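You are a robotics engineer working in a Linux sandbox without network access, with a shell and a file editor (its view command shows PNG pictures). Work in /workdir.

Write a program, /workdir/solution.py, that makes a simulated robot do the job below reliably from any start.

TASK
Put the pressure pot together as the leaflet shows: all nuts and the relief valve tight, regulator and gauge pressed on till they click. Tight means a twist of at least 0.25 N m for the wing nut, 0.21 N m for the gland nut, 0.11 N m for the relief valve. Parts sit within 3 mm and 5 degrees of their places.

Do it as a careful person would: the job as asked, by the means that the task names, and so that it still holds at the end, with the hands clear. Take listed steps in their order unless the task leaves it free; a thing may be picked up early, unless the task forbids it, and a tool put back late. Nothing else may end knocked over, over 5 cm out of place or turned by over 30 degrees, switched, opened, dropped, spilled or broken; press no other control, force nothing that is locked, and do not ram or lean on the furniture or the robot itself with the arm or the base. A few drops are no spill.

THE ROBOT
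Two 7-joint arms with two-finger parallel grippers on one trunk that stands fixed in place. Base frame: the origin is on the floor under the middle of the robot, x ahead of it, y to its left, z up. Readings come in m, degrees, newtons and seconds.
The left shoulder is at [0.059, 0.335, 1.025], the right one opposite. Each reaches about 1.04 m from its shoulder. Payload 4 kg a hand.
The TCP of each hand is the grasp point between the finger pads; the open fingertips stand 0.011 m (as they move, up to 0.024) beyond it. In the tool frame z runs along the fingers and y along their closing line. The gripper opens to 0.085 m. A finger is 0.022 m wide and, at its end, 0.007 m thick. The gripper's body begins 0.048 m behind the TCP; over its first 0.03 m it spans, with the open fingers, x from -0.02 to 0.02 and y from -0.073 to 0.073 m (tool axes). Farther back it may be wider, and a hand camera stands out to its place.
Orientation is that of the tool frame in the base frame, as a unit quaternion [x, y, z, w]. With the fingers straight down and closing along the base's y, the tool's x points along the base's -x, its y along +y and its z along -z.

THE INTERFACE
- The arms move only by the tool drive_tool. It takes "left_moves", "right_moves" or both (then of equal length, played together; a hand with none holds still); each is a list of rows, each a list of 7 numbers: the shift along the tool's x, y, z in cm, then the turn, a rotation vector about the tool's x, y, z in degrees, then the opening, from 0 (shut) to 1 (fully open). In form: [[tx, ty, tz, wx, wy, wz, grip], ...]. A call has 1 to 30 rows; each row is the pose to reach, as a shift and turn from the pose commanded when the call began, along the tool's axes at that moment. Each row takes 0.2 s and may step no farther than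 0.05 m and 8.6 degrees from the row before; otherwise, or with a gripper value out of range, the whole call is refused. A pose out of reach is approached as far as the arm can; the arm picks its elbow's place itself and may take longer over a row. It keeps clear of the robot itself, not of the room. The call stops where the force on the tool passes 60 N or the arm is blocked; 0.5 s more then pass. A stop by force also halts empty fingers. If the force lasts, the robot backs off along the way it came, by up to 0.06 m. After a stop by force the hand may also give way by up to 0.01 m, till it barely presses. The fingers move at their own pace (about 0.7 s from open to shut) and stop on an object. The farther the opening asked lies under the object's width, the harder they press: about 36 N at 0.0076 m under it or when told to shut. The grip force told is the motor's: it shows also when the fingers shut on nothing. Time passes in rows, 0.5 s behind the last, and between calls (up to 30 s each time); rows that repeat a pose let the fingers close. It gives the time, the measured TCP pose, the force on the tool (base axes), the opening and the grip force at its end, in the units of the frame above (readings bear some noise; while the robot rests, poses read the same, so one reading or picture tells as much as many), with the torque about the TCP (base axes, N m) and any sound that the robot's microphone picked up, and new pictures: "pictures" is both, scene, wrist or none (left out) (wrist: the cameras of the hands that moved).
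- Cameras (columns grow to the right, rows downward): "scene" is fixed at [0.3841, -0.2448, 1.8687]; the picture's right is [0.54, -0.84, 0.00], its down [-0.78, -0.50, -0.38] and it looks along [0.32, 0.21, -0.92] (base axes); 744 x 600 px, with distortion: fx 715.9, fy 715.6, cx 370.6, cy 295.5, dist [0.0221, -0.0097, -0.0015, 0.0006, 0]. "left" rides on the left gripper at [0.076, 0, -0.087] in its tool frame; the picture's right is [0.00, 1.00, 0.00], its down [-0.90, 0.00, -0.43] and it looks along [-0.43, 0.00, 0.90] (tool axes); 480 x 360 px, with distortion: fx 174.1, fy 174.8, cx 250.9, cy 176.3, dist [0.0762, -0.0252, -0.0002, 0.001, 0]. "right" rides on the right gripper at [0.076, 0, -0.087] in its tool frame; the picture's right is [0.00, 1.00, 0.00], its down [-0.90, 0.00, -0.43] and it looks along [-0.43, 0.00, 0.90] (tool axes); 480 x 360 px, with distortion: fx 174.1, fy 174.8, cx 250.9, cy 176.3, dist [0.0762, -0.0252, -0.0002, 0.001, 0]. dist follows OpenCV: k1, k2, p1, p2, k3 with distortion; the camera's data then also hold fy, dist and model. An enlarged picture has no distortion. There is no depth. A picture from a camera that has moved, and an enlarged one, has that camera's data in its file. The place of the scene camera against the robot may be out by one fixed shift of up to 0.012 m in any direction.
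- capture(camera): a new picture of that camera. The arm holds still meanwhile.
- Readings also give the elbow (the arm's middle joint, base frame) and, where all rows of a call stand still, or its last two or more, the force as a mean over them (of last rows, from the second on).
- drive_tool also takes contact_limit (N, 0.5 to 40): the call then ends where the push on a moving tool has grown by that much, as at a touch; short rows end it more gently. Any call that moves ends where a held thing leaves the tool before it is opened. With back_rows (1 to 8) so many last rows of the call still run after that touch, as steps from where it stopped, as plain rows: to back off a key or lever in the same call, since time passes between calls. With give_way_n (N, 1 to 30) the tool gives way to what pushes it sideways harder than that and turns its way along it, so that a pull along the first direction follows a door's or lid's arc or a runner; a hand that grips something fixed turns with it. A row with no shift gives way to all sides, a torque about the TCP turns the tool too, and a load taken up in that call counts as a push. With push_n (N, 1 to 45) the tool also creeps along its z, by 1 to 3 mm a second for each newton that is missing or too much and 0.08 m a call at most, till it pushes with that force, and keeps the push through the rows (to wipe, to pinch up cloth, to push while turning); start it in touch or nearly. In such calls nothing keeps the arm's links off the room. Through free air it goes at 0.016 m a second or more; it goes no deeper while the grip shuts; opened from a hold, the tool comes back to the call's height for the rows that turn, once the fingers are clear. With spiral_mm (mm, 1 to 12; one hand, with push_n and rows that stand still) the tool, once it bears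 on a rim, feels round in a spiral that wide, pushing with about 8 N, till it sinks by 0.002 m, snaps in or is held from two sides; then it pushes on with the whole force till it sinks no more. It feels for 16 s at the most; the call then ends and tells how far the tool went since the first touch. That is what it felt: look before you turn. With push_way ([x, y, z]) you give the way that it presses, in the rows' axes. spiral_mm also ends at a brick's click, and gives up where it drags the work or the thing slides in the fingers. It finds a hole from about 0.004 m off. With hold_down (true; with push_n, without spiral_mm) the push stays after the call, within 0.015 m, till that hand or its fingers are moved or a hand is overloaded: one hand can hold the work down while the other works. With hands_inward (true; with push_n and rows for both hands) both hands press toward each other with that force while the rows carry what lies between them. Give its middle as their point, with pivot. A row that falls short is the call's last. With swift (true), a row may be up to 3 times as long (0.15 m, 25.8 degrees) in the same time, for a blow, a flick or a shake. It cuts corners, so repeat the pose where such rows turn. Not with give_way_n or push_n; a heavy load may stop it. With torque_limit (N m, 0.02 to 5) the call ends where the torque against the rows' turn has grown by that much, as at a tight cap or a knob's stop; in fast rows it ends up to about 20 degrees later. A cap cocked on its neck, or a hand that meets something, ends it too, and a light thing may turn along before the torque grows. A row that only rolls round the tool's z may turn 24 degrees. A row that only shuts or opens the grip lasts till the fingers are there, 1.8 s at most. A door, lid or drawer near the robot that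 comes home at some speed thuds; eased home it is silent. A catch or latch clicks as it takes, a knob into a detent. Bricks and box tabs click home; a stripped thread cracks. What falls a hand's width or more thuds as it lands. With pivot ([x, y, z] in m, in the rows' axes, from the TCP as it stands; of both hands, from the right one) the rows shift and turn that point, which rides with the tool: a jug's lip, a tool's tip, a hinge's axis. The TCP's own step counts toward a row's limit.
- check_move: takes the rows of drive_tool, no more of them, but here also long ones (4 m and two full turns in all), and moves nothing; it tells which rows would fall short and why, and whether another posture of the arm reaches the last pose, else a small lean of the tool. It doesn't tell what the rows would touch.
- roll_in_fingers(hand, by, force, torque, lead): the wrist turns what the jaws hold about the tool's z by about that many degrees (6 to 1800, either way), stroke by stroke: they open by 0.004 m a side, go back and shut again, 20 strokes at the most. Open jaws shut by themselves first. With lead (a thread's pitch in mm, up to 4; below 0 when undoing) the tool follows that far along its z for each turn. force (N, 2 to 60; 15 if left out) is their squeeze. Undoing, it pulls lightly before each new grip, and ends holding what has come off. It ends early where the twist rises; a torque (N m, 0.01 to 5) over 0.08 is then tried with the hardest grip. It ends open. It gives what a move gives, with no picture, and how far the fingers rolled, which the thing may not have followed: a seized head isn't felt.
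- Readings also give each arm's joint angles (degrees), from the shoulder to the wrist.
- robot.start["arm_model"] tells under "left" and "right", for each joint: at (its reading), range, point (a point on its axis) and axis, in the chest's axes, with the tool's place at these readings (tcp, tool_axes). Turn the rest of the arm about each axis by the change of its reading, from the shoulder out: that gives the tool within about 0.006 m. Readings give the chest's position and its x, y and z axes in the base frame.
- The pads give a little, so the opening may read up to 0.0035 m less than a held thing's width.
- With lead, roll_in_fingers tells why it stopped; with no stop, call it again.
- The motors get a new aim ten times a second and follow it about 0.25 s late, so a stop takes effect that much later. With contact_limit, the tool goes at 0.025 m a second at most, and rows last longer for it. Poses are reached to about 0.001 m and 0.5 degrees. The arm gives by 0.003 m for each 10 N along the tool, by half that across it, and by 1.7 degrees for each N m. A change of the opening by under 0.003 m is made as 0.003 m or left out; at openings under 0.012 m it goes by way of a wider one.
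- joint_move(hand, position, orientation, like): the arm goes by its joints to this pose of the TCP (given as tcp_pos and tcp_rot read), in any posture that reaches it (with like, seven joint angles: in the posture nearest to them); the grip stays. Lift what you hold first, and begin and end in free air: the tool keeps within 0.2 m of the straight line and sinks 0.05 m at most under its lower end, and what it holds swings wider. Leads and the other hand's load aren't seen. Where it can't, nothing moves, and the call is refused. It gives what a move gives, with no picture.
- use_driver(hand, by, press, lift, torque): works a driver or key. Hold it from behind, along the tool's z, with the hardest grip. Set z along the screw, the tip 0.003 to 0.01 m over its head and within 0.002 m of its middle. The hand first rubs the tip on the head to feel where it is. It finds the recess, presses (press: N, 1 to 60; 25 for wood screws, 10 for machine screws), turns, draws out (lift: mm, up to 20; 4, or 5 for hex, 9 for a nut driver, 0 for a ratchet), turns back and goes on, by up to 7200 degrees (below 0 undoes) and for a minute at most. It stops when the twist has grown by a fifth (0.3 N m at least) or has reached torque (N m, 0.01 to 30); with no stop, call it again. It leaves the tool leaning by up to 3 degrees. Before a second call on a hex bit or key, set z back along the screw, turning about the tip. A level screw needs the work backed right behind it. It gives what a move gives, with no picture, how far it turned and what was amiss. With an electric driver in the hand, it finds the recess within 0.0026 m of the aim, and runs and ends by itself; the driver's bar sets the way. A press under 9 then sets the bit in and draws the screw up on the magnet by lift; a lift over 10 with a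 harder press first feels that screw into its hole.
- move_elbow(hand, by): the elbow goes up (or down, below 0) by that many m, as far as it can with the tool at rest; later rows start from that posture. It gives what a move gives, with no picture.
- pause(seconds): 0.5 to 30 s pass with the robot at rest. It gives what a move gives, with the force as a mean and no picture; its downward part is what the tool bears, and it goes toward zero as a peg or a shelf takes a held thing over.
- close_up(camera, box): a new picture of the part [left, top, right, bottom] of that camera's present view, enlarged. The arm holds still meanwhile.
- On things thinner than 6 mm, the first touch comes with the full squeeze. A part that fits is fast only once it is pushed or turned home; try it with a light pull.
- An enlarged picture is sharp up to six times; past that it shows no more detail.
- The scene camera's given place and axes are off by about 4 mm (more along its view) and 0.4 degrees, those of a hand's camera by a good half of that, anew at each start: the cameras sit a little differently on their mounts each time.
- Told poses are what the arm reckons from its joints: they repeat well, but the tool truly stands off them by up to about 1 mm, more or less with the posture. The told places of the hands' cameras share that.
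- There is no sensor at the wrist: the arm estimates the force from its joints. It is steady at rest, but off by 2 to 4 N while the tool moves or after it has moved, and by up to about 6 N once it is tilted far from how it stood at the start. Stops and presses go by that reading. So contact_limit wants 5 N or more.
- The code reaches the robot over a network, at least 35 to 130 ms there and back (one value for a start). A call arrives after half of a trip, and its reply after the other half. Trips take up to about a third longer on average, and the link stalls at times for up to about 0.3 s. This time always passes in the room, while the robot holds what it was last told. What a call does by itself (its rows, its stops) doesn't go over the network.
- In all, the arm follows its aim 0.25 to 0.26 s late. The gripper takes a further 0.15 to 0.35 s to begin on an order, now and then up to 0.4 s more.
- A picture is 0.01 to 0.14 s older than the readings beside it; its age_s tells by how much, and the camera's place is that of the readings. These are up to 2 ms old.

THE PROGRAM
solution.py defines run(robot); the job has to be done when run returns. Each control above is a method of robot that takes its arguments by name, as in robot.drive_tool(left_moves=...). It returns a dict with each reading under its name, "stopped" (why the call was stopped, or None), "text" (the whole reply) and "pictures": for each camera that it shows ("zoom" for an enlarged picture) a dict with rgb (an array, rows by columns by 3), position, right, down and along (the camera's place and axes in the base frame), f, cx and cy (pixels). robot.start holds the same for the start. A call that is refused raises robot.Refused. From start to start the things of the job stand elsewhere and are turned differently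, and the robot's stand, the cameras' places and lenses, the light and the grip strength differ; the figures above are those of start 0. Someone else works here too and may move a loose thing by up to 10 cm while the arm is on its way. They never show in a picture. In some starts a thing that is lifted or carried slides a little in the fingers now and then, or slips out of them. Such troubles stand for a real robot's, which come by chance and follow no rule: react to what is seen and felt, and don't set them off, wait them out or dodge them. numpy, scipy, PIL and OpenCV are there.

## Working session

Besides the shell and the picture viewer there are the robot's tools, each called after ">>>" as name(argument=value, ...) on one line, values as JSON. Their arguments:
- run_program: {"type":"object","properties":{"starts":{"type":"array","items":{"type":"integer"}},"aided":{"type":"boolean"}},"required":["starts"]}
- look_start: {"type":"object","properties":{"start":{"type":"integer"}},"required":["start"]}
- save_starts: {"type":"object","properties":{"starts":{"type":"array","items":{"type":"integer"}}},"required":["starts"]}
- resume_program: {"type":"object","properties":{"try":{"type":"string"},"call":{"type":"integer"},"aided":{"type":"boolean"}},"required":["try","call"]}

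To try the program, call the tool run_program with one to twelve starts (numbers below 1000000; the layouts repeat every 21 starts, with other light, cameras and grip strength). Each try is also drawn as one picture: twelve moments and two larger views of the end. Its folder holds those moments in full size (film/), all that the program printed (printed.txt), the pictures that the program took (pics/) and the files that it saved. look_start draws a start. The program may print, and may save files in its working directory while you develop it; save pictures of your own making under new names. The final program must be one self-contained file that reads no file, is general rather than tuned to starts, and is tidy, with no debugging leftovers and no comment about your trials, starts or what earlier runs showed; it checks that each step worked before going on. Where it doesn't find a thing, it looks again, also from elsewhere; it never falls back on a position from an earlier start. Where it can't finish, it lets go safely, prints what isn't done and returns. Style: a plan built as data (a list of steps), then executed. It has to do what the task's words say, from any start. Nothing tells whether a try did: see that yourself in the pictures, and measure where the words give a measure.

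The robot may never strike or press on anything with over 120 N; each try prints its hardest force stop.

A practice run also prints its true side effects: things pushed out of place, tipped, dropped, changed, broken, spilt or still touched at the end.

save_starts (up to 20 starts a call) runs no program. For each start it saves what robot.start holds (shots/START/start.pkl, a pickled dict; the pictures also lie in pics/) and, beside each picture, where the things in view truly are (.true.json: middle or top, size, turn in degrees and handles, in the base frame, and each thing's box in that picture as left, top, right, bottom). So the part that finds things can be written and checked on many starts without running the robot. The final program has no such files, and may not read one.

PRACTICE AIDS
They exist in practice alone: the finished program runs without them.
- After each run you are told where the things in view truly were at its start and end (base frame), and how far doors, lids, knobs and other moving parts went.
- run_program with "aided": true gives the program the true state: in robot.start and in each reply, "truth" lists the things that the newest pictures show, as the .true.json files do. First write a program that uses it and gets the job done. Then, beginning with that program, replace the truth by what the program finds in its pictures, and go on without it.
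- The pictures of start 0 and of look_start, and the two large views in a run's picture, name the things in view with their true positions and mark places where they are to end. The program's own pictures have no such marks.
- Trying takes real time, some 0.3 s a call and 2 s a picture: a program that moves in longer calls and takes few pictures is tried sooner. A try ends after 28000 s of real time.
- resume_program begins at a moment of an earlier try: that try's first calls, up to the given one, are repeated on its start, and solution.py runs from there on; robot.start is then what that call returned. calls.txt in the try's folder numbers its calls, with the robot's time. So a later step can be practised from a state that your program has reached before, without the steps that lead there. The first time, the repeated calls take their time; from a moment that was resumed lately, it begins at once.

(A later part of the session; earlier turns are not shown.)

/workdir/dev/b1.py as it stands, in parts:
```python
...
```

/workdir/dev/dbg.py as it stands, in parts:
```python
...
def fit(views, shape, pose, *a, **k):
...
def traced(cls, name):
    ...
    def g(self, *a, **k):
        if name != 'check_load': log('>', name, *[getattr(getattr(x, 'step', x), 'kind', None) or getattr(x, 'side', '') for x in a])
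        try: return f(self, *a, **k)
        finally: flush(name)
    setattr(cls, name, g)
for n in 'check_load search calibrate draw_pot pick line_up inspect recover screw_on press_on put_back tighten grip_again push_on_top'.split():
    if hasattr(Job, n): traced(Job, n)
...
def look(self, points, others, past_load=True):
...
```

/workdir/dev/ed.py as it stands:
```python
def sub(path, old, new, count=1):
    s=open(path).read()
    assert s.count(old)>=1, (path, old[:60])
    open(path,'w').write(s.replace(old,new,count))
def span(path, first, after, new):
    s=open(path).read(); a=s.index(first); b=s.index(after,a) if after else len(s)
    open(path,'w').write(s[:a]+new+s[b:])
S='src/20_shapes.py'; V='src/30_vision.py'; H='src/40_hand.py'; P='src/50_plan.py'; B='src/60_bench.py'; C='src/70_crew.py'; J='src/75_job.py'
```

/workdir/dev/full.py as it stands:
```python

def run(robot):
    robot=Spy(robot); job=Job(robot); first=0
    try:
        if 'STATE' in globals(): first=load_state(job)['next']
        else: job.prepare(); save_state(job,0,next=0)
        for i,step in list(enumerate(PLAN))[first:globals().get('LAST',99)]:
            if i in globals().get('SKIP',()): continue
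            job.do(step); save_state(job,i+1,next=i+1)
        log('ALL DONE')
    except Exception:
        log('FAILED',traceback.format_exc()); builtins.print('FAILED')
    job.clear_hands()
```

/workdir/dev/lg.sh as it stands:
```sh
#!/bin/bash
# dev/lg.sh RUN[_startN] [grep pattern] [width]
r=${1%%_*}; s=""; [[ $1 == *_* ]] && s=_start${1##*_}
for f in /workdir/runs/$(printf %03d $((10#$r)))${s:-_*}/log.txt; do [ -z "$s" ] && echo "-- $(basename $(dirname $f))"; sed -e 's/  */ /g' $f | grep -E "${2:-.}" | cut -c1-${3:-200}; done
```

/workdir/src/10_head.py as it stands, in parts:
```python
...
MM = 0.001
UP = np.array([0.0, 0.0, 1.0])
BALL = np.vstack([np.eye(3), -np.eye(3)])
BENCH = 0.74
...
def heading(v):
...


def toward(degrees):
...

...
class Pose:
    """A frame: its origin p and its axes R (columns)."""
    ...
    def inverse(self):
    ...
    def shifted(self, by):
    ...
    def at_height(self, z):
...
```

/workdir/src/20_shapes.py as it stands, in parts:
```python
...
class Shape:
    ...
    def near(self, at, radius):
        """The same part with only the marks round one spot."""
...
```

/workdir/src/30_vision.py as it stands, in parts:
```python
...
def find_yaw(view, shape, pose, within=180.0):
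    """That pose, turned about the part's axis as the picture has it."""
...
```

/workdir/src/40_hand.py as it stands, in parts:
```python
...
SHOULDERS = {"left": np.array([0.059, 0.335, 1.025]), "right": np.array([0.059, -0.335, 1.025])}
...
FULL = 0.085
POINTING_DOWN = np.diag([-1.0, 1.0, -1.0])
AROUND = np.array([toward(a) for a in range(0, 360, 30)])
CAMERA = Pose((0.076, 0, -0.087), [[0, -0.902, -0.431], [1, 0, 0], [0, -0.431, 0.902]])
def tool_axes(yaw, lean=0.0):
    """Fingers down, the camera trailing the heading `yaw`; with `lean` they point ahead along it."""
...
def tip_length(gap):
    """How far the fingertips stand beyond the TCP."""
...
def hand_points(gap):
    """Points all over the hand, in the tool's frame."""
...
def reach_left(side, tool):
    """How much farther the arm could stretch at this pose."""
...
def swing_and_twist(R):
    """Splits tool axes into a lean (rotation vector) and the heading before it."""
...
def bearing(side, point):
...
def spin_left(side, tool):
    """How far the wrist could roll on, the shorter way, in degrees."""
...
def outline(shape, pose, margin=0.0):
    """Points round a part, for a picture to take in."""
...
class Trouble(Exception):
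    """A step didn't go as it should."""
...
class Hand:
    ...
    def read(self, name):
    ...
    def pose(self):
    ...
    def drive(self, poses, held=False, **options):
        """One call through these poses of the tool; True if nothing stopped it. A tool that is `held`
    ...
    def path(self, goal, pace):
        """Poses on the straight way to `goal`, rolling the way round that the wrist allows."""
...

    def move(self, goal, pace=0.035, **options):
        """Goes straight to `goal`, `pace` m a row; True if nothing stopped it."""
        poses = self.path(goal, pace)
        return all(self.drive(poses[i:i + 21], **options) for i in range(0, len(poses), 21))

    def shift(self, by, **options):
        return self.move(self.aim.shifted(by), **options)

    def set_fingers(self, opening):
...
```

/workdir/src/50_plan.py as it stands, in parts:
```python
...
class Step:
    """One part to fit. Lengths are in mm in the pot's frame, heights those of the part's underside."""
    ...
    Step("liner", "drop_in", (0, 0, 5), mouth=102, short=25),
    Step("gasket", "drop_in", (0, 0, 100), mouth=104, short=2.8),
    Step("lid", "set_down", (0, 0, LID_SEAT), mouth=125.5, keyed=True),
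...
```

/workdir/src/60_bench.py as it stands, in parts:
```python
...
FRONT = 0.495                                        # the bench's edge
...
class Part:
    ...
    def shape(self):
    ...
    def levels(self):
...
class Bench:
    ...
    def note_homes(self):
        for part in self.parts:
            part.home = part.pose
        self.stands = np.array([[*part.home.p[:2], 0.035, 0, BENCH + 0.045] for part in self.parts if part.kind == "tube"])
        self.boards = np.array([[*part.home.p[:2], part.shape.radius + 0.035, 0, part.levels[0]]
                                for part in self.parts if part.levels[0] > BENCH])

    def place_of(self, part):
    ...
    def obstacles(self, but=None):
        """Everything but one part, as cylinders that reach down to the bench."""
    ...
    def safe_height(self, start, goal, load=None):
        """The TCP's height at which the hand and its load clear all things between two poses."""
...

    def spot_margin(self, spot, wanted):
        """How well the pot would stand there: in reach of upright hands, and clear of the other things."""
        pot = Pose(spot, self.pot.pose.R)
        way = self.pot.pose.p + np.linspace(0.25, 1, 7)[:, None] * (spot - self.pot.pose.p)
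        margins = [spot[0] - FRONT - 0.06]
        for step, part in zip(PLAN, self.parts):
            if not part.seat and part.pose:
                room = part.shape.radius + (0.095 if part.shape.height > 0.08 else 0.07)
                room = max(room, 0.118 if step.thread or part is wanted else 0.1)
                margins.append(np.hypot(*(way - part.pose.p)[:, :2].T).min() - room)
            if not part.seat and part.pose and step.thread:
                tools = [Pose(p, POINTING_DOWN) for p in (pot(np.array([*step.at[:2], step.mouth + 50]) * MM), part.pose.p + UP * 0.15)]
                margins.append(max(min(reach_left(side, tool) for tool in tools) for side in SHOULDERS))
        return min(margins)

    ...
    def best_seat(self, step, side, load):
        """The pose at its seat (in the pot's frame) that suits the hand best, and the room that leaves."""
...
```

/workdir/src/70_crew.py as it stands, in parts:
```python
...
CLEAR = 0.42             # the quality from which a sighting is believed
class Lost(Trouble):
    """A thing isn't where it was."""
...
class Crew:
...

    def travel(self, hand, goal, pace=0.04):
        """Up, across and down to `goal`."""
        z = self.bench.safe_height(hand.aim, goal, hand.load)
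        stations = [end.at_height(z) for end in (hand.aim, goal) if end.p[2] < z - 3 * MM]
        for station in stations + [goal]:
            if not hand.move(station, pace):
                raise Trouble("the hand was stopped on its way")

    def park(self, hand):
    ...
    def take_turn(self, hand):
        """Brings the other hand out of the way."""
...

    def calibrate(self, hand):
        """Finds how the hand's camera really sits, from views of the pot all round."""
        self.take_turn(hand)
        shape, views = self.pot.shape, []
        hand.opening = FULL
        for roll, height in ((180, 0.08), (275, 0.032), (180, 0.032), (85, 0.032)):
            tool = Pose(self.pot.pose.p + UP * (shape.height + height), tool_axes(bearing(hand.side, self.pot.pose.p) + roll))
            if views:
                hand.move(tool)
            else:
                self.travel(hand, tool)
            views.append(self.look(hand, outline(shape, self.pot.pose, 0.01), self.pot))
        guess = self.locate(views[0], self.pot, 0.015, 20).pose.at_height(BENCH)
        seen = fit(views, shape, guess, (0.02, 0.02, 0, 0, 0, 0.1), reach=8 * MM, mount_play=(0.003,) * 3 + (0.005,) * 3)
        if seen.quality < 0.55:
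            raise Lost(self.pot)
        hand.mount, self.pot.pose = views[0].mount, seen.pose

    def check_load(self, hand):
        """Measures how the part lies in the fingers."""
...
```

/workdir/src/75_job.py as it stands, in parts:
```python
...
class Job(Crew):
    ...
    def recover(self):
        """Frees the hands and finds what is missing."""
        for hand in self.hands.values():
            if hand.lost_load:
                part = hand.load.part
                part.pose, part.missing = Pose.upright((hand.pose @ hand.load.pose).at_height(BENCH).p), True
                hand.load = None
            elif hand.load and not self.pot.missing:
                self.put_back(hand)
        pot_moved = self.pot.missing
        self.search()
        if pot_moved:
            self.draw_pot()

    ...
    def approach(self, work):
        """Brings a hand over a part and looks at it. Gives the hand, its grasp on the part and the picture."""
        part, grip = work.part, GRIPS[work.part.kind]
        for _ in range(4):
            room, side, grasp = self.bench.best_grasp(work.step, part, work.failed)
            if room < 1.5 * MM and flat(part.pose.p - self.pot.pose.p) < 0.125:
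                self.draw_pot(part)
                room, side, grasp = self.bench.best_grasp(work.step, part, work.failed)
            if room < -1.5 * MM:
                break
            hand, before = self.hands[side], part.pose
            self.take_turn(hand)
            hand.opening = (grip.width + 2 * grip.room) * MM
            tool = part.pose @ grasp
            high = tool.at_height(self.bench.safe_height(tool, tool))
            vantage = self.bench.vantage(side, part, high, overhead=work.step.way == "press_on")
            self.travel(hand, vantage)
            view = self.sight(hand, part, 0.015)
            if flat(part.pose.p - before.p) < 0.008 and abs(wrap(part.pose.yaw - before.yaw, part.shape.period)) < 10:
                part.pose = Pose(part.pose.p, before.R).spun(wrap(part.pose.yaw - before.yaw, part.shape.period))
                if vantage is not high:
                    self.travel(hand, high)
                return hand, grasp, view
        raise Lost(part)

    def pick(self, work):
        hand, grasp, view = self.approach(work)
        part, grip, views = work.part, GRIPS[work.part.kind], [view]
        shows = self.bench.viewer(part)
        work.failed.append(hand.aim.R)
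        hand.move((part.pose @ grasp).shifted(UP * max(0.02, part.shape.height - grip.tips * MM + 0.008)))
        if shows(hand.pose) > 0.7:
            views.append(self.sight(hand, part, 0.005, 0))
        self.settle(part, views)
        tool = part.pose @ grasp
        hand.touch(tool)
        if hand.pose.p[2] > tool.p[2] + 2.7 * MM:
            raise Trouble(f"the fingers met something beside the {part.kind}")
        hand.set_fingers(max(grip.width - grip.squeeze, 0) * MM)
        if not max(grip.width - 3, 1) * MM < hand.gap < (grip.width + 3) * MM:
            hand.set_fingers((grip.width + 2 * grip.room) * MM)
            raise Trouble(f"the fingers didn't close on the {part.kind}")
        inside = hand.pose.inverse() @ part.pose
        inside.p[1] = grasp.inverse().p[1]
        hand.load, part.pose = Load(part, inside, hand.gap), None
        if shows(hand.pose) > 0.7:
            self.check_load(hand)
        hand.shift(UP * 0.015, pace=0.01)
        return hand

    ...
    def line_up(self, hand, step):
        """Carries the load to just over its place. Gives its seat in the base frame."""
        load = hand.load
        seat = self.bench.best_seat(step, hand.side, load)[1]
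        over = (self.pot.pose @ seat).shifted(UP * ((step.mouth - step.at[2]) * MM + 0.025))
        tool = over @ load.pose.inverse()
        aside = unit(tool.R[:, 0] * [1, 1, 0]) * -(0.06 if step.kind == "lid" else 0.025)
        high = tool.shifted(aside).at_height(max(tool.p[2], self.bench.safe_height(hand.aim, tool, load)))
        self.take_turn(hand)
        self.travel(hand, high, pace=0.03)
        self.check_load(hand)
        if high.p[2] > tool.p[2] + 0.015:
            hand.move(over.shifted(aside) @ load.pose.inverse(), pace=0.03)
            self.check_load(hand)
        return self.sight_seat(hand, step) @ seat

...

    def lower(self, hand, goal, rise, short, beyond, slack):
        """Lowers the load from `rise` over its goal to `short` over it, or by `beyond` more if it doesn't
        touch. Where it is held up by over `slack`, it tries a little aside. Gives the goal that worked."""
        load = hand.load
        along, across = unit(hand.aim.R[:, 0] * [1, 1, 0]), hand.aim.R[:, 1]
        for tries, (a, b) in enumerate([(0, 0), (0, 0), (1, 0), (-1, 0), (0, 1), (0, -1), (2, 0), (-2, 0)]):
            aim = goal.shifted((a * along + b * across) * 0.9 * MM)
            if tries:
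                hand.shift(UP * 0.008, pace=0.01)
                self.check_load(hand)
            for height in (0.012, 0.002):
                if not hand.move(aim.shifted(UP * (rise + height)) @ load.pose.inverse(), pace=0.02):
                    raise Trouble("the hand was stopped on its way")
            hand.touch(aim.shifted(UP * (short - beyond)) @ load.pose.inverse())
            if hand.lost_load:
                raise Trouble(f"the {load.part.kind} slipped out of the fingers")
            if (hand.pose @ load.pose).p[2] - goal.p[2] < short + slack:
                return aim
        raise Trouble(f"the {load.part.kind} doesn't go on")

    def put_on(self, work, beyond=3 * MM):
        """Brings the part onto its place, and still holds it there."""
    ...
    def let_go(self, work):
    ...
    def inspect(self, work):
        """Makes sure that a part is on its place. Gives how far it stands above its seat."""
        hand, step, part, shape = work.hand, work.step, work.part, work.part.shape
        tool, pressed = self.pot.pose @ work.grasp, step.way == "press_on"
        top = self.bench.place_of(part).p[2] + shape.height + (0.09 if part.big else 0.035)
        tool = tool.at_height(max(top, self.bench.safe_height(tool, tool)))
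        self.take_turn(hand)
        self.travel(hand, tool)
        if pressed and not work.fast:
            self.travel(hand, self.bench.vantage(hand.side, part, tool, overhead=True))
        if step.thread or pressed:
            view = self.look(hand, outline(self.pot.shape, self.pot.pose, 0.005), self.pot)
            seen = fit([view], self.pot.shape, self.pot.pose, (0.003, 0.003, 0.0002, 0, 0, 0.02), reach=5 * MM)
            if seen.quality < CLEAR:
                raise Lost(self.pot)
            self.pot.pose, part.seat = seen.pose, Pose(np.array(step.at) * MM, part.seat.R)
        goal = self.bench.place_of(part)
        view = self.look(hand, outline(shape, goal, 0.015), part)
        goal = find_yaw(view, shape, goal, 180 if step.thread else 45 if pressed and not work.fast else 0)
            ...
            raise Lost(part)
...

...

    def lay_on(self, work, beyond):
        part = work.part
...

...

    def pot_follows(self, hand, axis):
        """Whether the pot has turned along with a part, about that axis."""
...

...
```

```bash
cd /workdir; for r in 028 030 031; do dev/lg.sh $r "sight_seat pot|calibrate pot|> pick (liner|gasket|lid)" 120; done | awk '/^--/{n=0;print;next} {n++; if(n<=8) print}' | cut -c1-130 | head -90
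```

```text
-- 028_start100
 fit9 calibrate pot (571.1 0.5 740.0) yaw -8.4 tilt 0.0 q0.91 d+3.3+1.9+0.0 TRUE-0.1+1.5+0.0 y+0 t0
 fit17 calibrate pot (571.4 1.2 740.0) yaw -8.4 tilt 0.0 q0.91 d-2.8+2.0+0.0 TRUE-0.4+0.8+0.0 y+0 t0
> pick liner liner 
 fit24 sight_seat pot (571.3 0.3 740.0) yaw -8.4 tilt 0.0 q0.97 d-0.1-0.9+0.0 TRUE-0.3+1.7-0.0 y+0 t0
> pick gasket gasket 
 fit32 sight_seat pot (571.1 0.2 740.2) yaw -8.5 tilt 0.0 q0.92 d-0.4-1.0+0.2 TRUE-0.1+1.8-0.2 y+0 t0
> pick lid lid 
> pick lid lid 
-- 028_start101
 fit9 calibrate pot (568.2 -3.2 740.0) yaw -3.3 tilt 0.0 q0.93 d-2.0-3.2+0.0 TRUE-0.2+1.2+0.0 y+0 t0
 fit12 calibrate pot (567.0 -3.3 740.0) yaw -3.8 tilt 0.0 q0.90 d+3.3-2.4+0.0 TRUE+1.0+1.3+0.0 y+1 t0
> pick liner liner 
 fit19 sight_seat pot (568.5 -3.2 740.0) yaw -3.4 tilt 0.0 q0.98 d+1.5+0.1+0.0 TRUE-0.5+1.2-0.0 y+0 t0
> pick gasket gasket 
 fit27 sight_seat pot (567.8 -3.2 740.0) yaw -3.4 tilt 0.0 q0.93 d+0.9+0.2+0.0 TRUE+0.2+1.2-0.0 y+0 t0
> pick lid lid 
 fit35 sight_seat pot (567.0 -3.5 740.0) yaw -4.0 tilt 0.0 q0.96 d+0.0-0.2+0.0 TRUE+1.0+1.5-0.0 y+1 t0
-- 028_start102
 fit9 calibrate pot (575.1 -17.5 740.0) yaw 7.3 tilt 0.0 q0.94 d-2.4-0.7+0.0 TRUE-0.1-0.5+0.0 y-0 t0
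 fit12 calibrate pot (575.7 -18.3 740.0) yaw 7.0 tilt 0.0 q0.85 d-0.6+0.3+0.0 TRUE-0.7+0.3+0.0 y-0 t0
> pick liner liner 
 fit19 sight_seat pot (575.0 -17.2 740.0) yaw 7.2 tilt 0.0 q0.98 d-0.8+1.1-0.0 TRUE+0.0-0.8+0.0 y-0 t0
> pick gasket gasket 
 fit27 sight_seat pot (574.8 -17.5 740.2) yaw 7.2 tilt 0.0 q0.96 d-0.9+0.8+0.2 TRUE+0.2-0.5-0.2 y-0 t0
> pick lid lid 
 fit35 sight_seat pot (575.8 -18.7 740.0) yaw 7.2 tilt 0.0 q0.96 d+0.1-0.4+0.0 TRUE-0.8+0.7-0.0 y-0 t0
-- 028_start103
 fit9 calibrate pot (575.9 -1.8 740.0) yaw -12.0 tilt 0.0 q0.90 d-2.1+0.1+0.0 TRUE+0.1+1.8+0.0 y-0 t0
 fit12 calibrate pot (576.5 -0.6 740.0) yaw -12.1 tilt 0.0 q0.91 d+0.5+0.8+0.0 TRUE-0.5+0.6+0.0 y+0 t0
> pick liner liner 
> pick liner liner 
 fit20 sight_seat pot (575.7 -2.2 740.0) yaw -12.1 tilt 0.0 q0.99 d-0.8-1.6-0.0 TRUE+0.3+2.2+0.0 y+0 t0
> pick gasket gasket 
 fit28 sight_seat pot (576.1 -1.6 740.1) yaw -12.0 tilt 0.0 q0.94 d-0.4-1.0+0.1 TRUE-0.1+1.6-0.1 y-0 t0
> pick gasket gasket 
-- 028_start104
 fit9 calibrate pot (575.9 -17.3 740.0) yaw 8.2 tilt 0.0 q0.93 d+1.1+0.2+0.0 TRUE+0.1-0.7+0.0 y-0 t0
 fit12 calibrate pot (575.6 -17.6 740.0) yaw 8.0 tilt 0.0 q0.90 d-0.6+0.1+0.0 TRUE+0.4-0.4+0.0 y-0 t0
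> pick liner liner 
 fit19 sight_seat pot (576.2 -17.3 740.1) yaw 8.3 tilt 0.0 q0.97 d+0.7+0.3+0.1 TRUE-0.2-0.7-0.1 y-0 t0
> pick gasket gasket 
 fit27 sight_seat pot (575.6 -16.8 740.1) yaw 8.1 tilt 0.0 q0.97 d+0.1+0.9+0.1 TRUE+0.4-1.2-0.1 y-0 t0
> pick lid lid 
 fit35 sight_seat pot (575.3 -17.8 740.0) yaw 8.0 tilt 0.0 q0.98 d-0.3-0.2+0.0 TRUE+0.7-0.2-0.0 y-0 t0
-- 028_start105
 fit9 calibrate pot (580.3 -2.0 740.0) yaw -10.2 tilt 0.0 q0.82 d+0.4-0.8+0.0 TRUE-0.3+0.0+0.0 y+0 t0
 fit12 calibrate pot (580.7 -1.9 740.0) yaw -10.5 tilt 0.0 q0.95 d-5.7+3.4+0.0 TRUE-0.7-0.1+0.0 y+0 t0
> pick liner liner 
 fit19 sight_seat pot (580.6 -2.6 739.9) yaw -10.3 tilt 0.0 q0.93 d-0.1-0.7-0.1 TRUE-0.6+0.6+0.1 y+0 t0
> pick gasket gasket 
 fit27 sight_seat pot (580.6 -2.4 740.1) yaw -10.4 tilt 0.0 q0.80 d-0.1-0.5+0.1 TRUE-0.6+0.4-0.1 y+0 t0
> pick lid lid 
 fit35 sight_seat pot (580.7 -2.1 740.0) yaw -10.5 tilt 0.0 q0.97 d+0.0-0.2+0.0 TRUE-0.7+0.1-0.0 y+0 t0
-- 028_start106
 fit9 calibrate pot (575.7 -21.1 740.0) yaw 14.0 tilt 0.0 q0.93 d-1.5+0.9+0.0 TRUE+0.3+0.1+0.0 y-0 t0
 fit12 calibrate pot (575.8 -20.2 740.0) yaw 14.2 tilt 0.0 q0.94 d+0.5+0.9+0.0 TRUE+0.2-0.8+0.0 y-0 t0
> pick liner liner 
 fit19 sight_seat pot (575.4 -21.5 740.0) yaw 14.0 tilt 0.0 q0.98 d-0.4-1.3-0.0 TRUE+0.6+0.5+0.0 y+0 t0
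> pick gasket gasket 
 fit27 sight_seat pot (576.1 -21.0 740.0) yaw 13.9 tilt 0.0 q0.90 d+0.3-0.9+0.0 TRUE-0.1+0.0-0.0 y+0 t0
> pick lid lid 
 fit35 sight_seat pot (575.4 -19.8 740.0) yaw 14.1 tilt 0.0 q0.99 d-0.4+0.4+0.0 TRUE+0.6-1.2-0.0 y-0 t0
-- 028_start107
 fit9 calibrate pot (575.2 -16.9 740.0) yaw 11.2 tilt 0.0 q0.93 d+1.1-3.5+0.0 TRUE-0.2-0.1+0.0 y-0 t0
 fit12 calibrate pot (575.3 -17.8 740.0) yaw 11.1 tilt 0.0 q0.90 d-0.0-2.4+0.0 TRUE-0.3+0.8+0.0 y-0 t0
> pick liner liner 
> pick liner liner 
 fit26 sight_seat pot (574.9 -16.6 739.9) yaw 11.1 tilt 0.0 q0.93 d-0.4+1.2-0.1 TRUE+0.1-0.4+0.1 y-0 t0
> pick gasket gasket 
 fit34 sight_seat pot (575.2 -17.0 740.0) yaw 11.2 tilt 0.0 q0.90 d-0.1+0.8+0.0 TRUE-0.2-0.0-0.0 y-0 t0
> pick lid lid 
-- 028_start108
 fit9 calibrate pot (575.7 -13.5 740.0) yaw 4.1 tilt 0.0 q0.90 d-4.0-2.4+0.0 TRUE+0.3+0.5+0.0 y-0 t0
 fit12 calibrate pot (576.1 -12.7 740.0) yaw 4.2 tilt 0.0 q0.93 d-1.6-2.0+0.0 TRUE-0.1-0.3+0.0 y-0 t0
> pick liner liner 
 fit19 sight_seat pot (575.3 -14.0 740.0) yaw 4.0 tilt 0.0 q0.98 d-0.8-1.3-0.0 TRUE+0.7+1.0+0.0 y-0 t0
> pick gasket gasket 
 fit27 sight_seat pot (575.7 -13.8 740.2) yaw 3.9 tilt 0.0 q0.88 d-0.4-1.1+0.2 TRUE+0.3+0.8-0.2 y+0 t0
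> pick lid lid 
 fit35 sight_seat pot (575.9 -13.2 740.0) yaw 4.2 tilt 0.0 q0.99 d-0.2-0.5+0.0 TRUE+0.1+0.2-0.0 y-0 t0
-- 028_start109
 fit9 calibrate pot (575.9 -13.1 740.0) yaw 5.8 tilt 0.0 q0.90 d-3.7-0.8+0.0 TRUE+0.1+0.1+0.0 y+0 t0
 fit12 calibrate pot (575.9 -13.2 740.0) yaw 5.6 tilt 0.0 q0.93 d-3.1-0.5+0.0 TRUE+0.1+0.2+0.0 y+0 t0
> pick liner liner 
 fit19 sight_seat pot (576.0 -12.9 740.0) yaw 5.8 tilt 0.0 q0.93 d+0.1+0.3-0.0 TRUE+0.0-0.1+0.0 y+0 t0
> pick gasket gasket 
 fit27 sight_seat pot (575.6 -13.3 740.0) yaw 5.8 tilt 0.0 q0.87 d-0.3-0.1-0.0 TRUE+0.4+0.3+0.0 y+0 t0
> pick lid lid 
 fit35 sight_seat pot (575.5 -13.3 740.0) yaw 5.6 tilt 0.0 q0.98 d-0.4-0.1+0.0 TRUE+0.5+0.3-0.0 y+0 t0
```

```bash
cd /workdir; rm -rf /tmp/src_031; cp -r src /tmp/src_031; cat > /tmp/e.py <<'E'
exec(open('dev/ed.py').read())
sub(B,"part.shape.radius + 0.035, 0, part.levels[0]]","part.shape.radius + 0.035, 0, BENCH + 0.022]")
sub(B,'''    def spot_margin(self, spot, wanted):''','''    def relief(self, but, margin):
        """The height of all things but one, grown by a margin all round, as a function of points."""
        def cell(points):
            return np.clip(np.rint((points[..., :2] + (0, 1)) / 0.004), 0, 499).astype(int)
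        heights = np.full((500, 500), BENCH, np.float32)
        for thing in sorted(np.vstack([self.obstacles(but), self.boards]), key=lambda thing: thing[4]):
            cv2.circle(heights, cell(thing)[::-1].tolist(), int((thing[2] + margin) / 0.004) + 1, float(thing[4]), -1)
        return lambda points: heights[tuple(cell(points).T)] + margin

    def way_in(self, hand, goal):
        """Where, beside the pot and well away from the bench's edge, a hand can bring its load
        while keeping it low; None if that isn't lower than `goal`."""
        load, pot = hand.load, self.pot.pose.p
        relief = self.relief(load.part, 0.022 if load.part.big else 0.012)
        body = np.vstack([hand_points(round(load.gap, 3))[::2], outline(load.part.shape, load.pose)])
        way, options = np.sign(hand.aim(load.pose.p)[1] - pot[1]), [(goal.p[2], None)]
        for azimuth, distance in product((40, 55, 70, 90), (0.125, 0.15, 0.175)):
            spot = pot + toward(way * azimuth) * (distance + load.part.shape.radius)
            via = goal.shifted(spot - goal(load.pose.p)).at_height(goal.p[2])
            if min(reach_left(hand.side, via), spin_left(hand.side, via)) > 0 and spot[0] < 0.76:
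                passing = (tool.at_height(0)(body) for tool in [hand.aim] + hand.path(via.at_height(hand.aim.p[2]), 0.02))
                z = max(hand.aim.p[2], *((relief(points) - points[:, 2]).max() for points in passing))
                options.append((z + 0.1 * distance + 0.3 * max(FRONT + 0.19 - spot[0], 0), via.at_height(z)))
        return min(options, key=lambda option: option[0])[1]

    def spot_margin(self, spot, wanted):''')
sub(C,'''    def travel(self, hand, goal, pace=0.04):
        """Up, across and down to `goal`."""
        z = self.bench.safe_height(hand.aim, goal, hand.load)
        stations = [end.at_height(z) for end in (hand.aim, goal) if end.p[2] < z - 3 * MM]
        for station in stations + [goal]:
            if not hand.move(station, pace):
                raise Trouble("the hand was stopped on its way")
''','''    def travel(self, hand, goal, pace=0.04, z=None):
        """Up (to the height `z`, or well over all things), across and down to `goal`."""
        z = z or self.bench.safe_height(hand.aim, goal, hand.load)
        for station in [end.at_height(z) for end in (hand.aim, goal) if end.p[2] < z - 3 * MM] + [goal]:
            hand.go(station, pace)

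    def carry(self, hand, goal):
        """Takes a load low over the bench, and lifts it to `goal` only beside the pot."""
        via = self.bench.way_in(hand, goal)
        if via:
            self.travel(hand, via, pace=0.03, z=via.p[2])
        self.travel(hand, goal, pace=0.03)
''')
sub(H,'''    def shift(self, by, **options):''','''    def go(self, goal, pace=0.035):
        """A move through free air."""
        if not self.move(goal, pace):
            self.check_hold()
            raise Trouble("the hand was stopped on its way")

    def check_hold(self):
        if self.lost_load:
            raise Trouble(f"the {self.load.part.kind} slipped out of the fingers")

    def shift(self, by, **options):''')
sub(C,'''        if hand.lost_load:
            raise Trouble(f"the {part.kind} slipped out of the fingers")
''','''        hand.check_hold()
''')
sub(C,'''    def calibrate(self, hand):''','''    def check_pot(self, hand, points=None):
        """Measures the pot, which may have been nudged, in a picture of it or of these points. Gives the picture."""
        pot = self.pot
        view = self.look(hand, outline(pot.shape, pot.pose, 0.005) if points is None else points, pot)
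        seen = max((fit([view], pot.shape, guess, (0.003, 0.003, 0.0002, 0, 0, 0.02), reach=4 * MM)
                    for guess in (pot.pose, find_yaw(view, pot.shape, pot.pose, 10))), key=lambda seen: seen.quality)
        if seen.quality < CLEAR:
            raise Lost(pot)
        pot.pose = seen.pose
        return view

    def calibrate(self, hand):''')
span(J,'''        self.take_turn(hand)
        self.travel(hand, high, pace=0.03)''','''    def lower(self''','''        self.carry(hand, high)
        self.check_load(hand)
        if high.p[2] > tool.p[2] + 0.015:
            hand.go(over.shifted(aside) @ load.pose.inverse(), pace=0.03)
            self.check_load(hand)
        if load.part.big:
            self.check_pot(hand)
            return self.pot.pose @ seat
        view = self.check_pot(hand, self.pot.pose(np.array([*step.at[:2], min(step.mouth - 8, 130)]) * MM) + BALL * 0.042)
        mouth = self.pot.shape.near(step.at, 14)
        return fit([view], mouth, self.pot.pose, (0.001, 0.001, 0.0002, 0, 0, 0), reach=1.2 * MM).pose @ seat

''')
sub(J,'''        load = hand.load
        seat = self.bench.best_seat(step, hand.side, load)[1]''','''        load = hand.load
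        self.take_turn(hand)
        seat = self.bench.best_seat(step, hand.side, load)[1]''')
sub(J,'''                if not hand.move(aim.shifted(UP * (rise + height)) @ load.pose.inverse(), pace=0.02):
                    raise Trouble("the hand was stopped on its way")
''','''                hand.go(aim.shifted(UP * (rise + height)) @ load.pose.inverse(), pace=0.02)
''')
sub(J,'''            if hand.lost_load:
                raise Trouble(f"the {load.part.kind} slipped out of the fingers")
''','''            hand.check_hold()
''')
sub(J,'''        hand.shift(UP * 0.015, pace=0.01)
        return hand''','''        hand.go(hand.aim.shifted(UP * 0.015), pace=0.01)
        return hand''')
span(J,'''        if step.thread or pressed:
            view = self.look''','''        goal = self.bench.place_of(part)''','''        if step.kind != "lid":
            self.check_pot(hand)
            part.seat = Pose(np.array(step.at) * MM, part.seat.R)
''')
span(J,'''    def lay_on(self, work, beyond):''','''    def pot_follows''','''    def run_round(self, work):
        """Runs the shut fingertips round inside a ring, so that it drops over the lip everywhere."""
        hand, ring = work.hand, self.bench.place_of(work.part)
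        R = tool_axes(swing_and_twist(hand.aim.R)[1])
        R = max((R, tool_axes(bearing(hand.side, ring.p) + 180)), key=lambda R: min(spin_left(hand.side, Pose(ring.p, R)), 15))
        middle, poses = Pose(ring.p + UP * (0.0036 + tip_length(0)), R), []
        for angle in range(0, 500, 18):
            way = toward(heading(SHOULDERS[hand.side] - ring.p) + angle)
            corner = np.abs(way @ R) @ FINGERTIPS
            full = np.sqrt(0.0662 ** 2 - FINGERTIPS @ FINGERTIPS + corner ** 2) - corner
            poses.append(middle.shifted(way * (full - 0.012 * max(1 - angle / 90, 0) ** 2)))
        hand.shift(UP * 0.02)
        hand.set_fingers(0)
        self.travel(hand, poses[0].shifted(UP * 0.01), z=hand.aim.p[2])
        hand.go(poses[0])
        hand.drive(poses[1:] + [middle.shifted(way * 0.04)], held=True)
        hand.opening = FULL

    def lay_on(self, work, beyond, finish=None):
        part = work.part
        if not part.seat:
            self.put_on(work, beyond)
            self.let_go(work)
            if finish:
                finish(work)
        height = self.inspect(work)
        if height > 4 * MM:
            part.pose, part.seat = self.bench.place_of(part).shifted(UP * height), None
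            raise Trouble(f"the {part.kind} doesn't lie flat")

    def drop_in(self, work):
        self.lay_on(work, 0)

    def lay_round(self, work):
        self.lay_on(work, 0, self.run_round)

    def set_down(self, work):
        self.lay_on(work, 3 * MM)

''')
sub(P,'Step("gasket", "drop_in"','Step("gasket", "lay_round"')
sub(H,'''AROUND =''','''FINGERTIPS = np.array([0.011, 0.0075, 0.0])      # a corner of the shut fingers' tips
AROUND =''')
E
python3 /tmp/e.py; sed -i "s/for n in 'check_load search/for n in 'check_load check_pot run_round carry search/; s/if name != 'check_load': log/if name not in ('check_load','check_pot'): log/" dev/dbg.py; dev/lg.sh 031_116 . 170 | sed -n '/> pick gasket/,/> pick lid/p'
```

```text
> pick gasket
 #95 t169 r n12 (734.4 -440.1 911.2) yaw149.9 ln0.2 F 0 -0 -1 Mz 0.07 gap24.8/0 q30,-23 
 #96 t170 r n2 (734.7 -439.1 833.8) yaw150.0 ln0.1 F 1 1 -1 Mz 0.22 gap24.8/0 q39,-25 
 scan 0.97
 fit21 locate gasket (771.0 -380.6 753.2) yaw -0.0 tilt 0.0 q0.89 d-0.3-1.2+1.2 TRUE-1.0+0.6-1.2 y+0 t0
 #99 t172 r n2 (736.1 -442.4 797.5) yaw150.0 ln0.1 F -0 0 -2 Mz 0.07 gap24.8/0 q41,-25 
 scan 0.99
 fit22 locate gasket (770.9 -380.7 753.0) yaw -0.0 tilt 0.0 q0.83 d-0.1-0.1-0.3 TRUE-0.9+0.7-1.0 y+0 t0
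 fit23 settle gasket (771.0 -380.6 753.1) yaw -0.0 tilt 0.0 q0.86 d+0.0+0.1+0.1 TRUE-1.0+0.6-1.1 y+0 t0
 fit24 settle gasket (771.1 -380.4 752.3) yaw -0.0 tilt 0.0 q0.73 d+0.1+0.2+0.3 TRUE-1.1+0.4-0.3 y+0 t0
 #102 t175 r n1 con=7 (736.5 -441.9 776.8) yaw150.0 ln0.2 F -2 0 0 Mz 0.10 gap24.8/0 q42,-25 
 #103 t176 r n1 (735.6 -441.5 777.3) yaw150.0 ln0.2 F -2 -0 1 Mz 0.28 gap9.5/19 q42,-25 
 tries 0.82 0.82 0.82
 fit25 check_load gasket (771.8 -380.2 752.4) yaw 0.1 tilt 0.1 q0.82 d+0.6-0.1+0.0 TRUE-0.8+0.2-0.4 y-0 t0
 #106 t179 r n2 (736.3 -441.8 791.3) yaw150.0 ln0.2 F -0 -0 -2 Mz -0.04 gap9.5/19 q41,-25 
> line_up right gasket
 #107 t181 r n7 (735.6 -441.6 923.0) yaw150.0 ln0.2 F 2 -1 -2 Mz 0.15 gap9.5/19 q27,-23 
 #108 t185 r n15 (581.8 -91.7 922.9) yaw-156.0 ln0.3 F -0 0 -1 Mz 0.30 gap9.5/20 q68,-12 
 tries 0.69
 fit26 check_load gasket (553.9 -26.8 897.8) yaw 53.9 tilt 0.1 q0.69 d-0.1+0.0-0.0 TRUE+0.1-0.2-0.8 y-0 t0
 #111 t187 r n1 (582.4 -92.3 893.4) yaw-156.1 ln0.2 F -0 -0 -1 Mz 0.14 gap9.5/19 q71,-13 
 tries 0.69
 fit27 check_load gasket (554.6 -26.9 868.6) yaw 53.9 tilt 0.2 q0.69 d+0.0-0.1-0.0 TRUE-0.6-0.1-0.6 y-0 t0
 fit28 sight_seat pot (577.2 -16.5 740.0) yaw 9.0 tilt 0.0 q0.90 d+0.3+0.6+0.0 TRUE-0.2-0.5-0.0 y-0 t0
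 #115 t190 r n2 (605.1 -82.1 880.2) yaw-155.6 ln0.3 F -1 0 -2 Mz 0.13 gap9.5/19 q65,-12 
 #116 t190 r n1 (605.6 -82.4 870.8) yaw-155.6 ln0.1 F 0 1 -2 Mz -0.05 gap9.5/19 q66,-12 
 #117 t191 r n1 con=7 (605.2 -82.6 868.4) yaw-155.6 ln0.1 F -1 0 0 Mz -0.02 gap9.5/19 q66,-12 
 #118 t192 r n1 (605.1 -82.4 867.0) yaw-155.6 ln0.1 F -1 1 -2 Mz -0.02 gap17.7/0 q66,-12 
> inspect gasket
 #119 t193 r n2 (604.8 -82.7 910.8) yaw-155.5 ln0.2 F -1 -0 -1 Mz 0.17 gap17.7/0 q62,-11 
 #120 t194 r n1 (604.7 -82.6 933.3) yaw-155.6 ln0.1 F 0 -1 -1 Mz 0.04 gap17.7/0 q60,-10 
 tries 0.73 0.74 0.74 0.73
 fit29 inspect gasket (576.9 -17.8 841.9) yaw 54.1 tilt 0.7 q0.74 d-0.0-0.7+1.9 TRUE-0.9-0.2-1.9 y-0 t0
> pick lid
```

```bash
cd /workdir; cat > /tmp/e.py <<'E'
exec(open('dev/ed.py').read())
span(J,'''        R = tool_axes(swing_and_twist(hand.aim.R)[1])
        R = max(''','''    def lay_on''','''        middle = Pose(ring.p + UP * (0.0036 + tip_length(0)), tool_axes(swing_and_twist(hand.aim.R)[1]))
        poses = []
        for angle in range(0, 460, 11):
            corner = np.abs(toward(angle) @ middle.R) @ FINGERTIPS
            touching = np.sqrt(0.0664 ** 2 - FINGERTIPS @ FINGERTIPS + corner ** 2) - corner
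            poses.append(middle.shifted(toward(angle) * (touching - 0.012 * max(1 - angle / 90, 0) ** 2)))
        hand.go(hand.aim.shifted(UP * 0.03))
        hand.opening = 0
        self.travel(hand, poses[0], z=hand.aim.p[2])
        hand.follow(poses[1:] + [middle.shifted((poses[-1].p - middle.p) * 0.8)], held=True)

''')
span(H,'''    def move(self, goal''','''    def go(self''','''    def follow(self, poses, **options):
        return all(self.drive(poses[i:i + 21], **options) for i in range(0, len(poses), 21))

    def move(self, goal, pace=0.035, **options):
        """Goes straight to `goal`, `pace` m a row; True if nothing stopped it."""
        return self.follow(self.path(goal, pace), **options)

''')
E
python3 /tmp/e.py; python3 dev/b1.py dev/full.py; dev/lg.sh 031_116 "=== state|DROP" 150; dev/lg.sh 031_115 "=== state|DROP" 150; cat dev/t_a.py
```

```text
=== state 3 after call 176
DROP washer h60 went 13 tilt 0 z [0.74, 0.744] at [0.703, -0.392] yaw -76.0
=== state 4 after call 207
DROP washer h130 went 11 tilt 0 z [0.74, 0.744] at [0.7, -0.349] yaw -66.0
=== state 5 after call 234
DROP washer h-1000 went 3 tilt 0 z [0.85, 0.854] at [0.534, -0.066] yaw -97.0
=== state 6 after call 264
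DROP wing nut h60 went 16 tilt 0 z [0.74, 0.76] at [0.706, -0.264] yaw -83.0
=== state 7 after call 294
DROP wing nut h130 went 6 tilt 0 z [0.74, 0.76] at [0.703, -0.296] yaw -85.0
=== state 8 after call 321
DROP wing nut h130 went 26 tilt 90 z [0.735, 0.761] at [0.68, -0.271] yaw -90.0
=== state 9 after call 349
DROP tube h30 went 79 tilt 88 z [0.733, 0.761] at [0.65, 0.105] yaw -39.0
=== state 10 after call 379
DROP gland nut h130 went 63 tilt 0 z [0.74, 0.755] at [0.622, 0.184] yaw -93.0
=== state 11 after call 408
DROP valve h60 went 36 tilt 90 z [0.736, 0.764] at [0.693, 0.209] yaw -135.0
=== state 12 after call 438
DROP gauge h-1000 went 39 tilt 90 z [0.849, 0.892] at [0.61, -0.011] yaw -168.0
=== state 13 after call 469
DROP regulator h-1000 went 259 tilt 90 z [-0.01, 0.035] at [0.271, -0.039] yaw -131.0
=== state 14 after call 490
=== state 3 after call 254
DROP washer h-1000 went 2 tilt 1 z [0.853, 0.858] at [0.62, 0.027] yaw -86.0
=== state 4 after call 285
DROP washer h20 went 9 tilt 0 z [0.74, 0.744] at [0.703, -0.358] yaw -94.0
=== state 5 after call 315
DROP washer h20 went 9 tilt 0 z [0.744, 0.748] at [0.703, -0.363] yaw -93.0
=== state 6 after call 345
DROP wing nut h20 went 15 tilt 0 z [0.74, 0.76] at [0.706, -0.281] yaw -88.0
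=== state 7 after call 375
DROP wing nut h-1000 went 5 tilt 27 z [0.845, 0.881] at [0.538, -0.072] yaw -88.0
=== state 8 after call 404
DROP wing nut h130 went 8 tilt 0 z [0.748, 0.768] at [0.707, -0.365] yaw -83.0
=== state 9 after call 432
DROP tube h30 went 73 tilt 88 z [0.733, 0.762] at [0.649, 0.117] yaw -33.0
=== state 10 after call 462
DROP gland nut h130 went 7 tilt 0 z [0.74, 0.755] at [0.711, 0.183] yaw -93.0
=== state 11 after call 491
DROP valve h-1000 went 2 tilt 1 z [0.853, 0.889] at [0.543, 0.044] yaw -93.0
=== state 12 after call 521
DROP gauge h-1000 went 83 tilt 63 z [0.732, 0.8] at [0.514, 0.119] yaw -134.0
=== state 13 after call 552
DROP regulator h60 went 60 tilt 90 z [0.73, 0.775] at [0.629, 0.232] yaw -15.0
=== state 14 after call 582

def run(robot):
    robot=Spy(robot); job=Job(robot)
    try:
        first=load_state(job)['next']
        for i,step in list(enumerate(PLAN))[first:]:
            job.do(step); save_state(job,i+1,next=i+1)
        for hand in job.hands.values(): job.park(hand)
        log('ALL DONE')
    except Exception:
        log('FAILED',traceback.format_exc()); builtins.print('FAILED')
```

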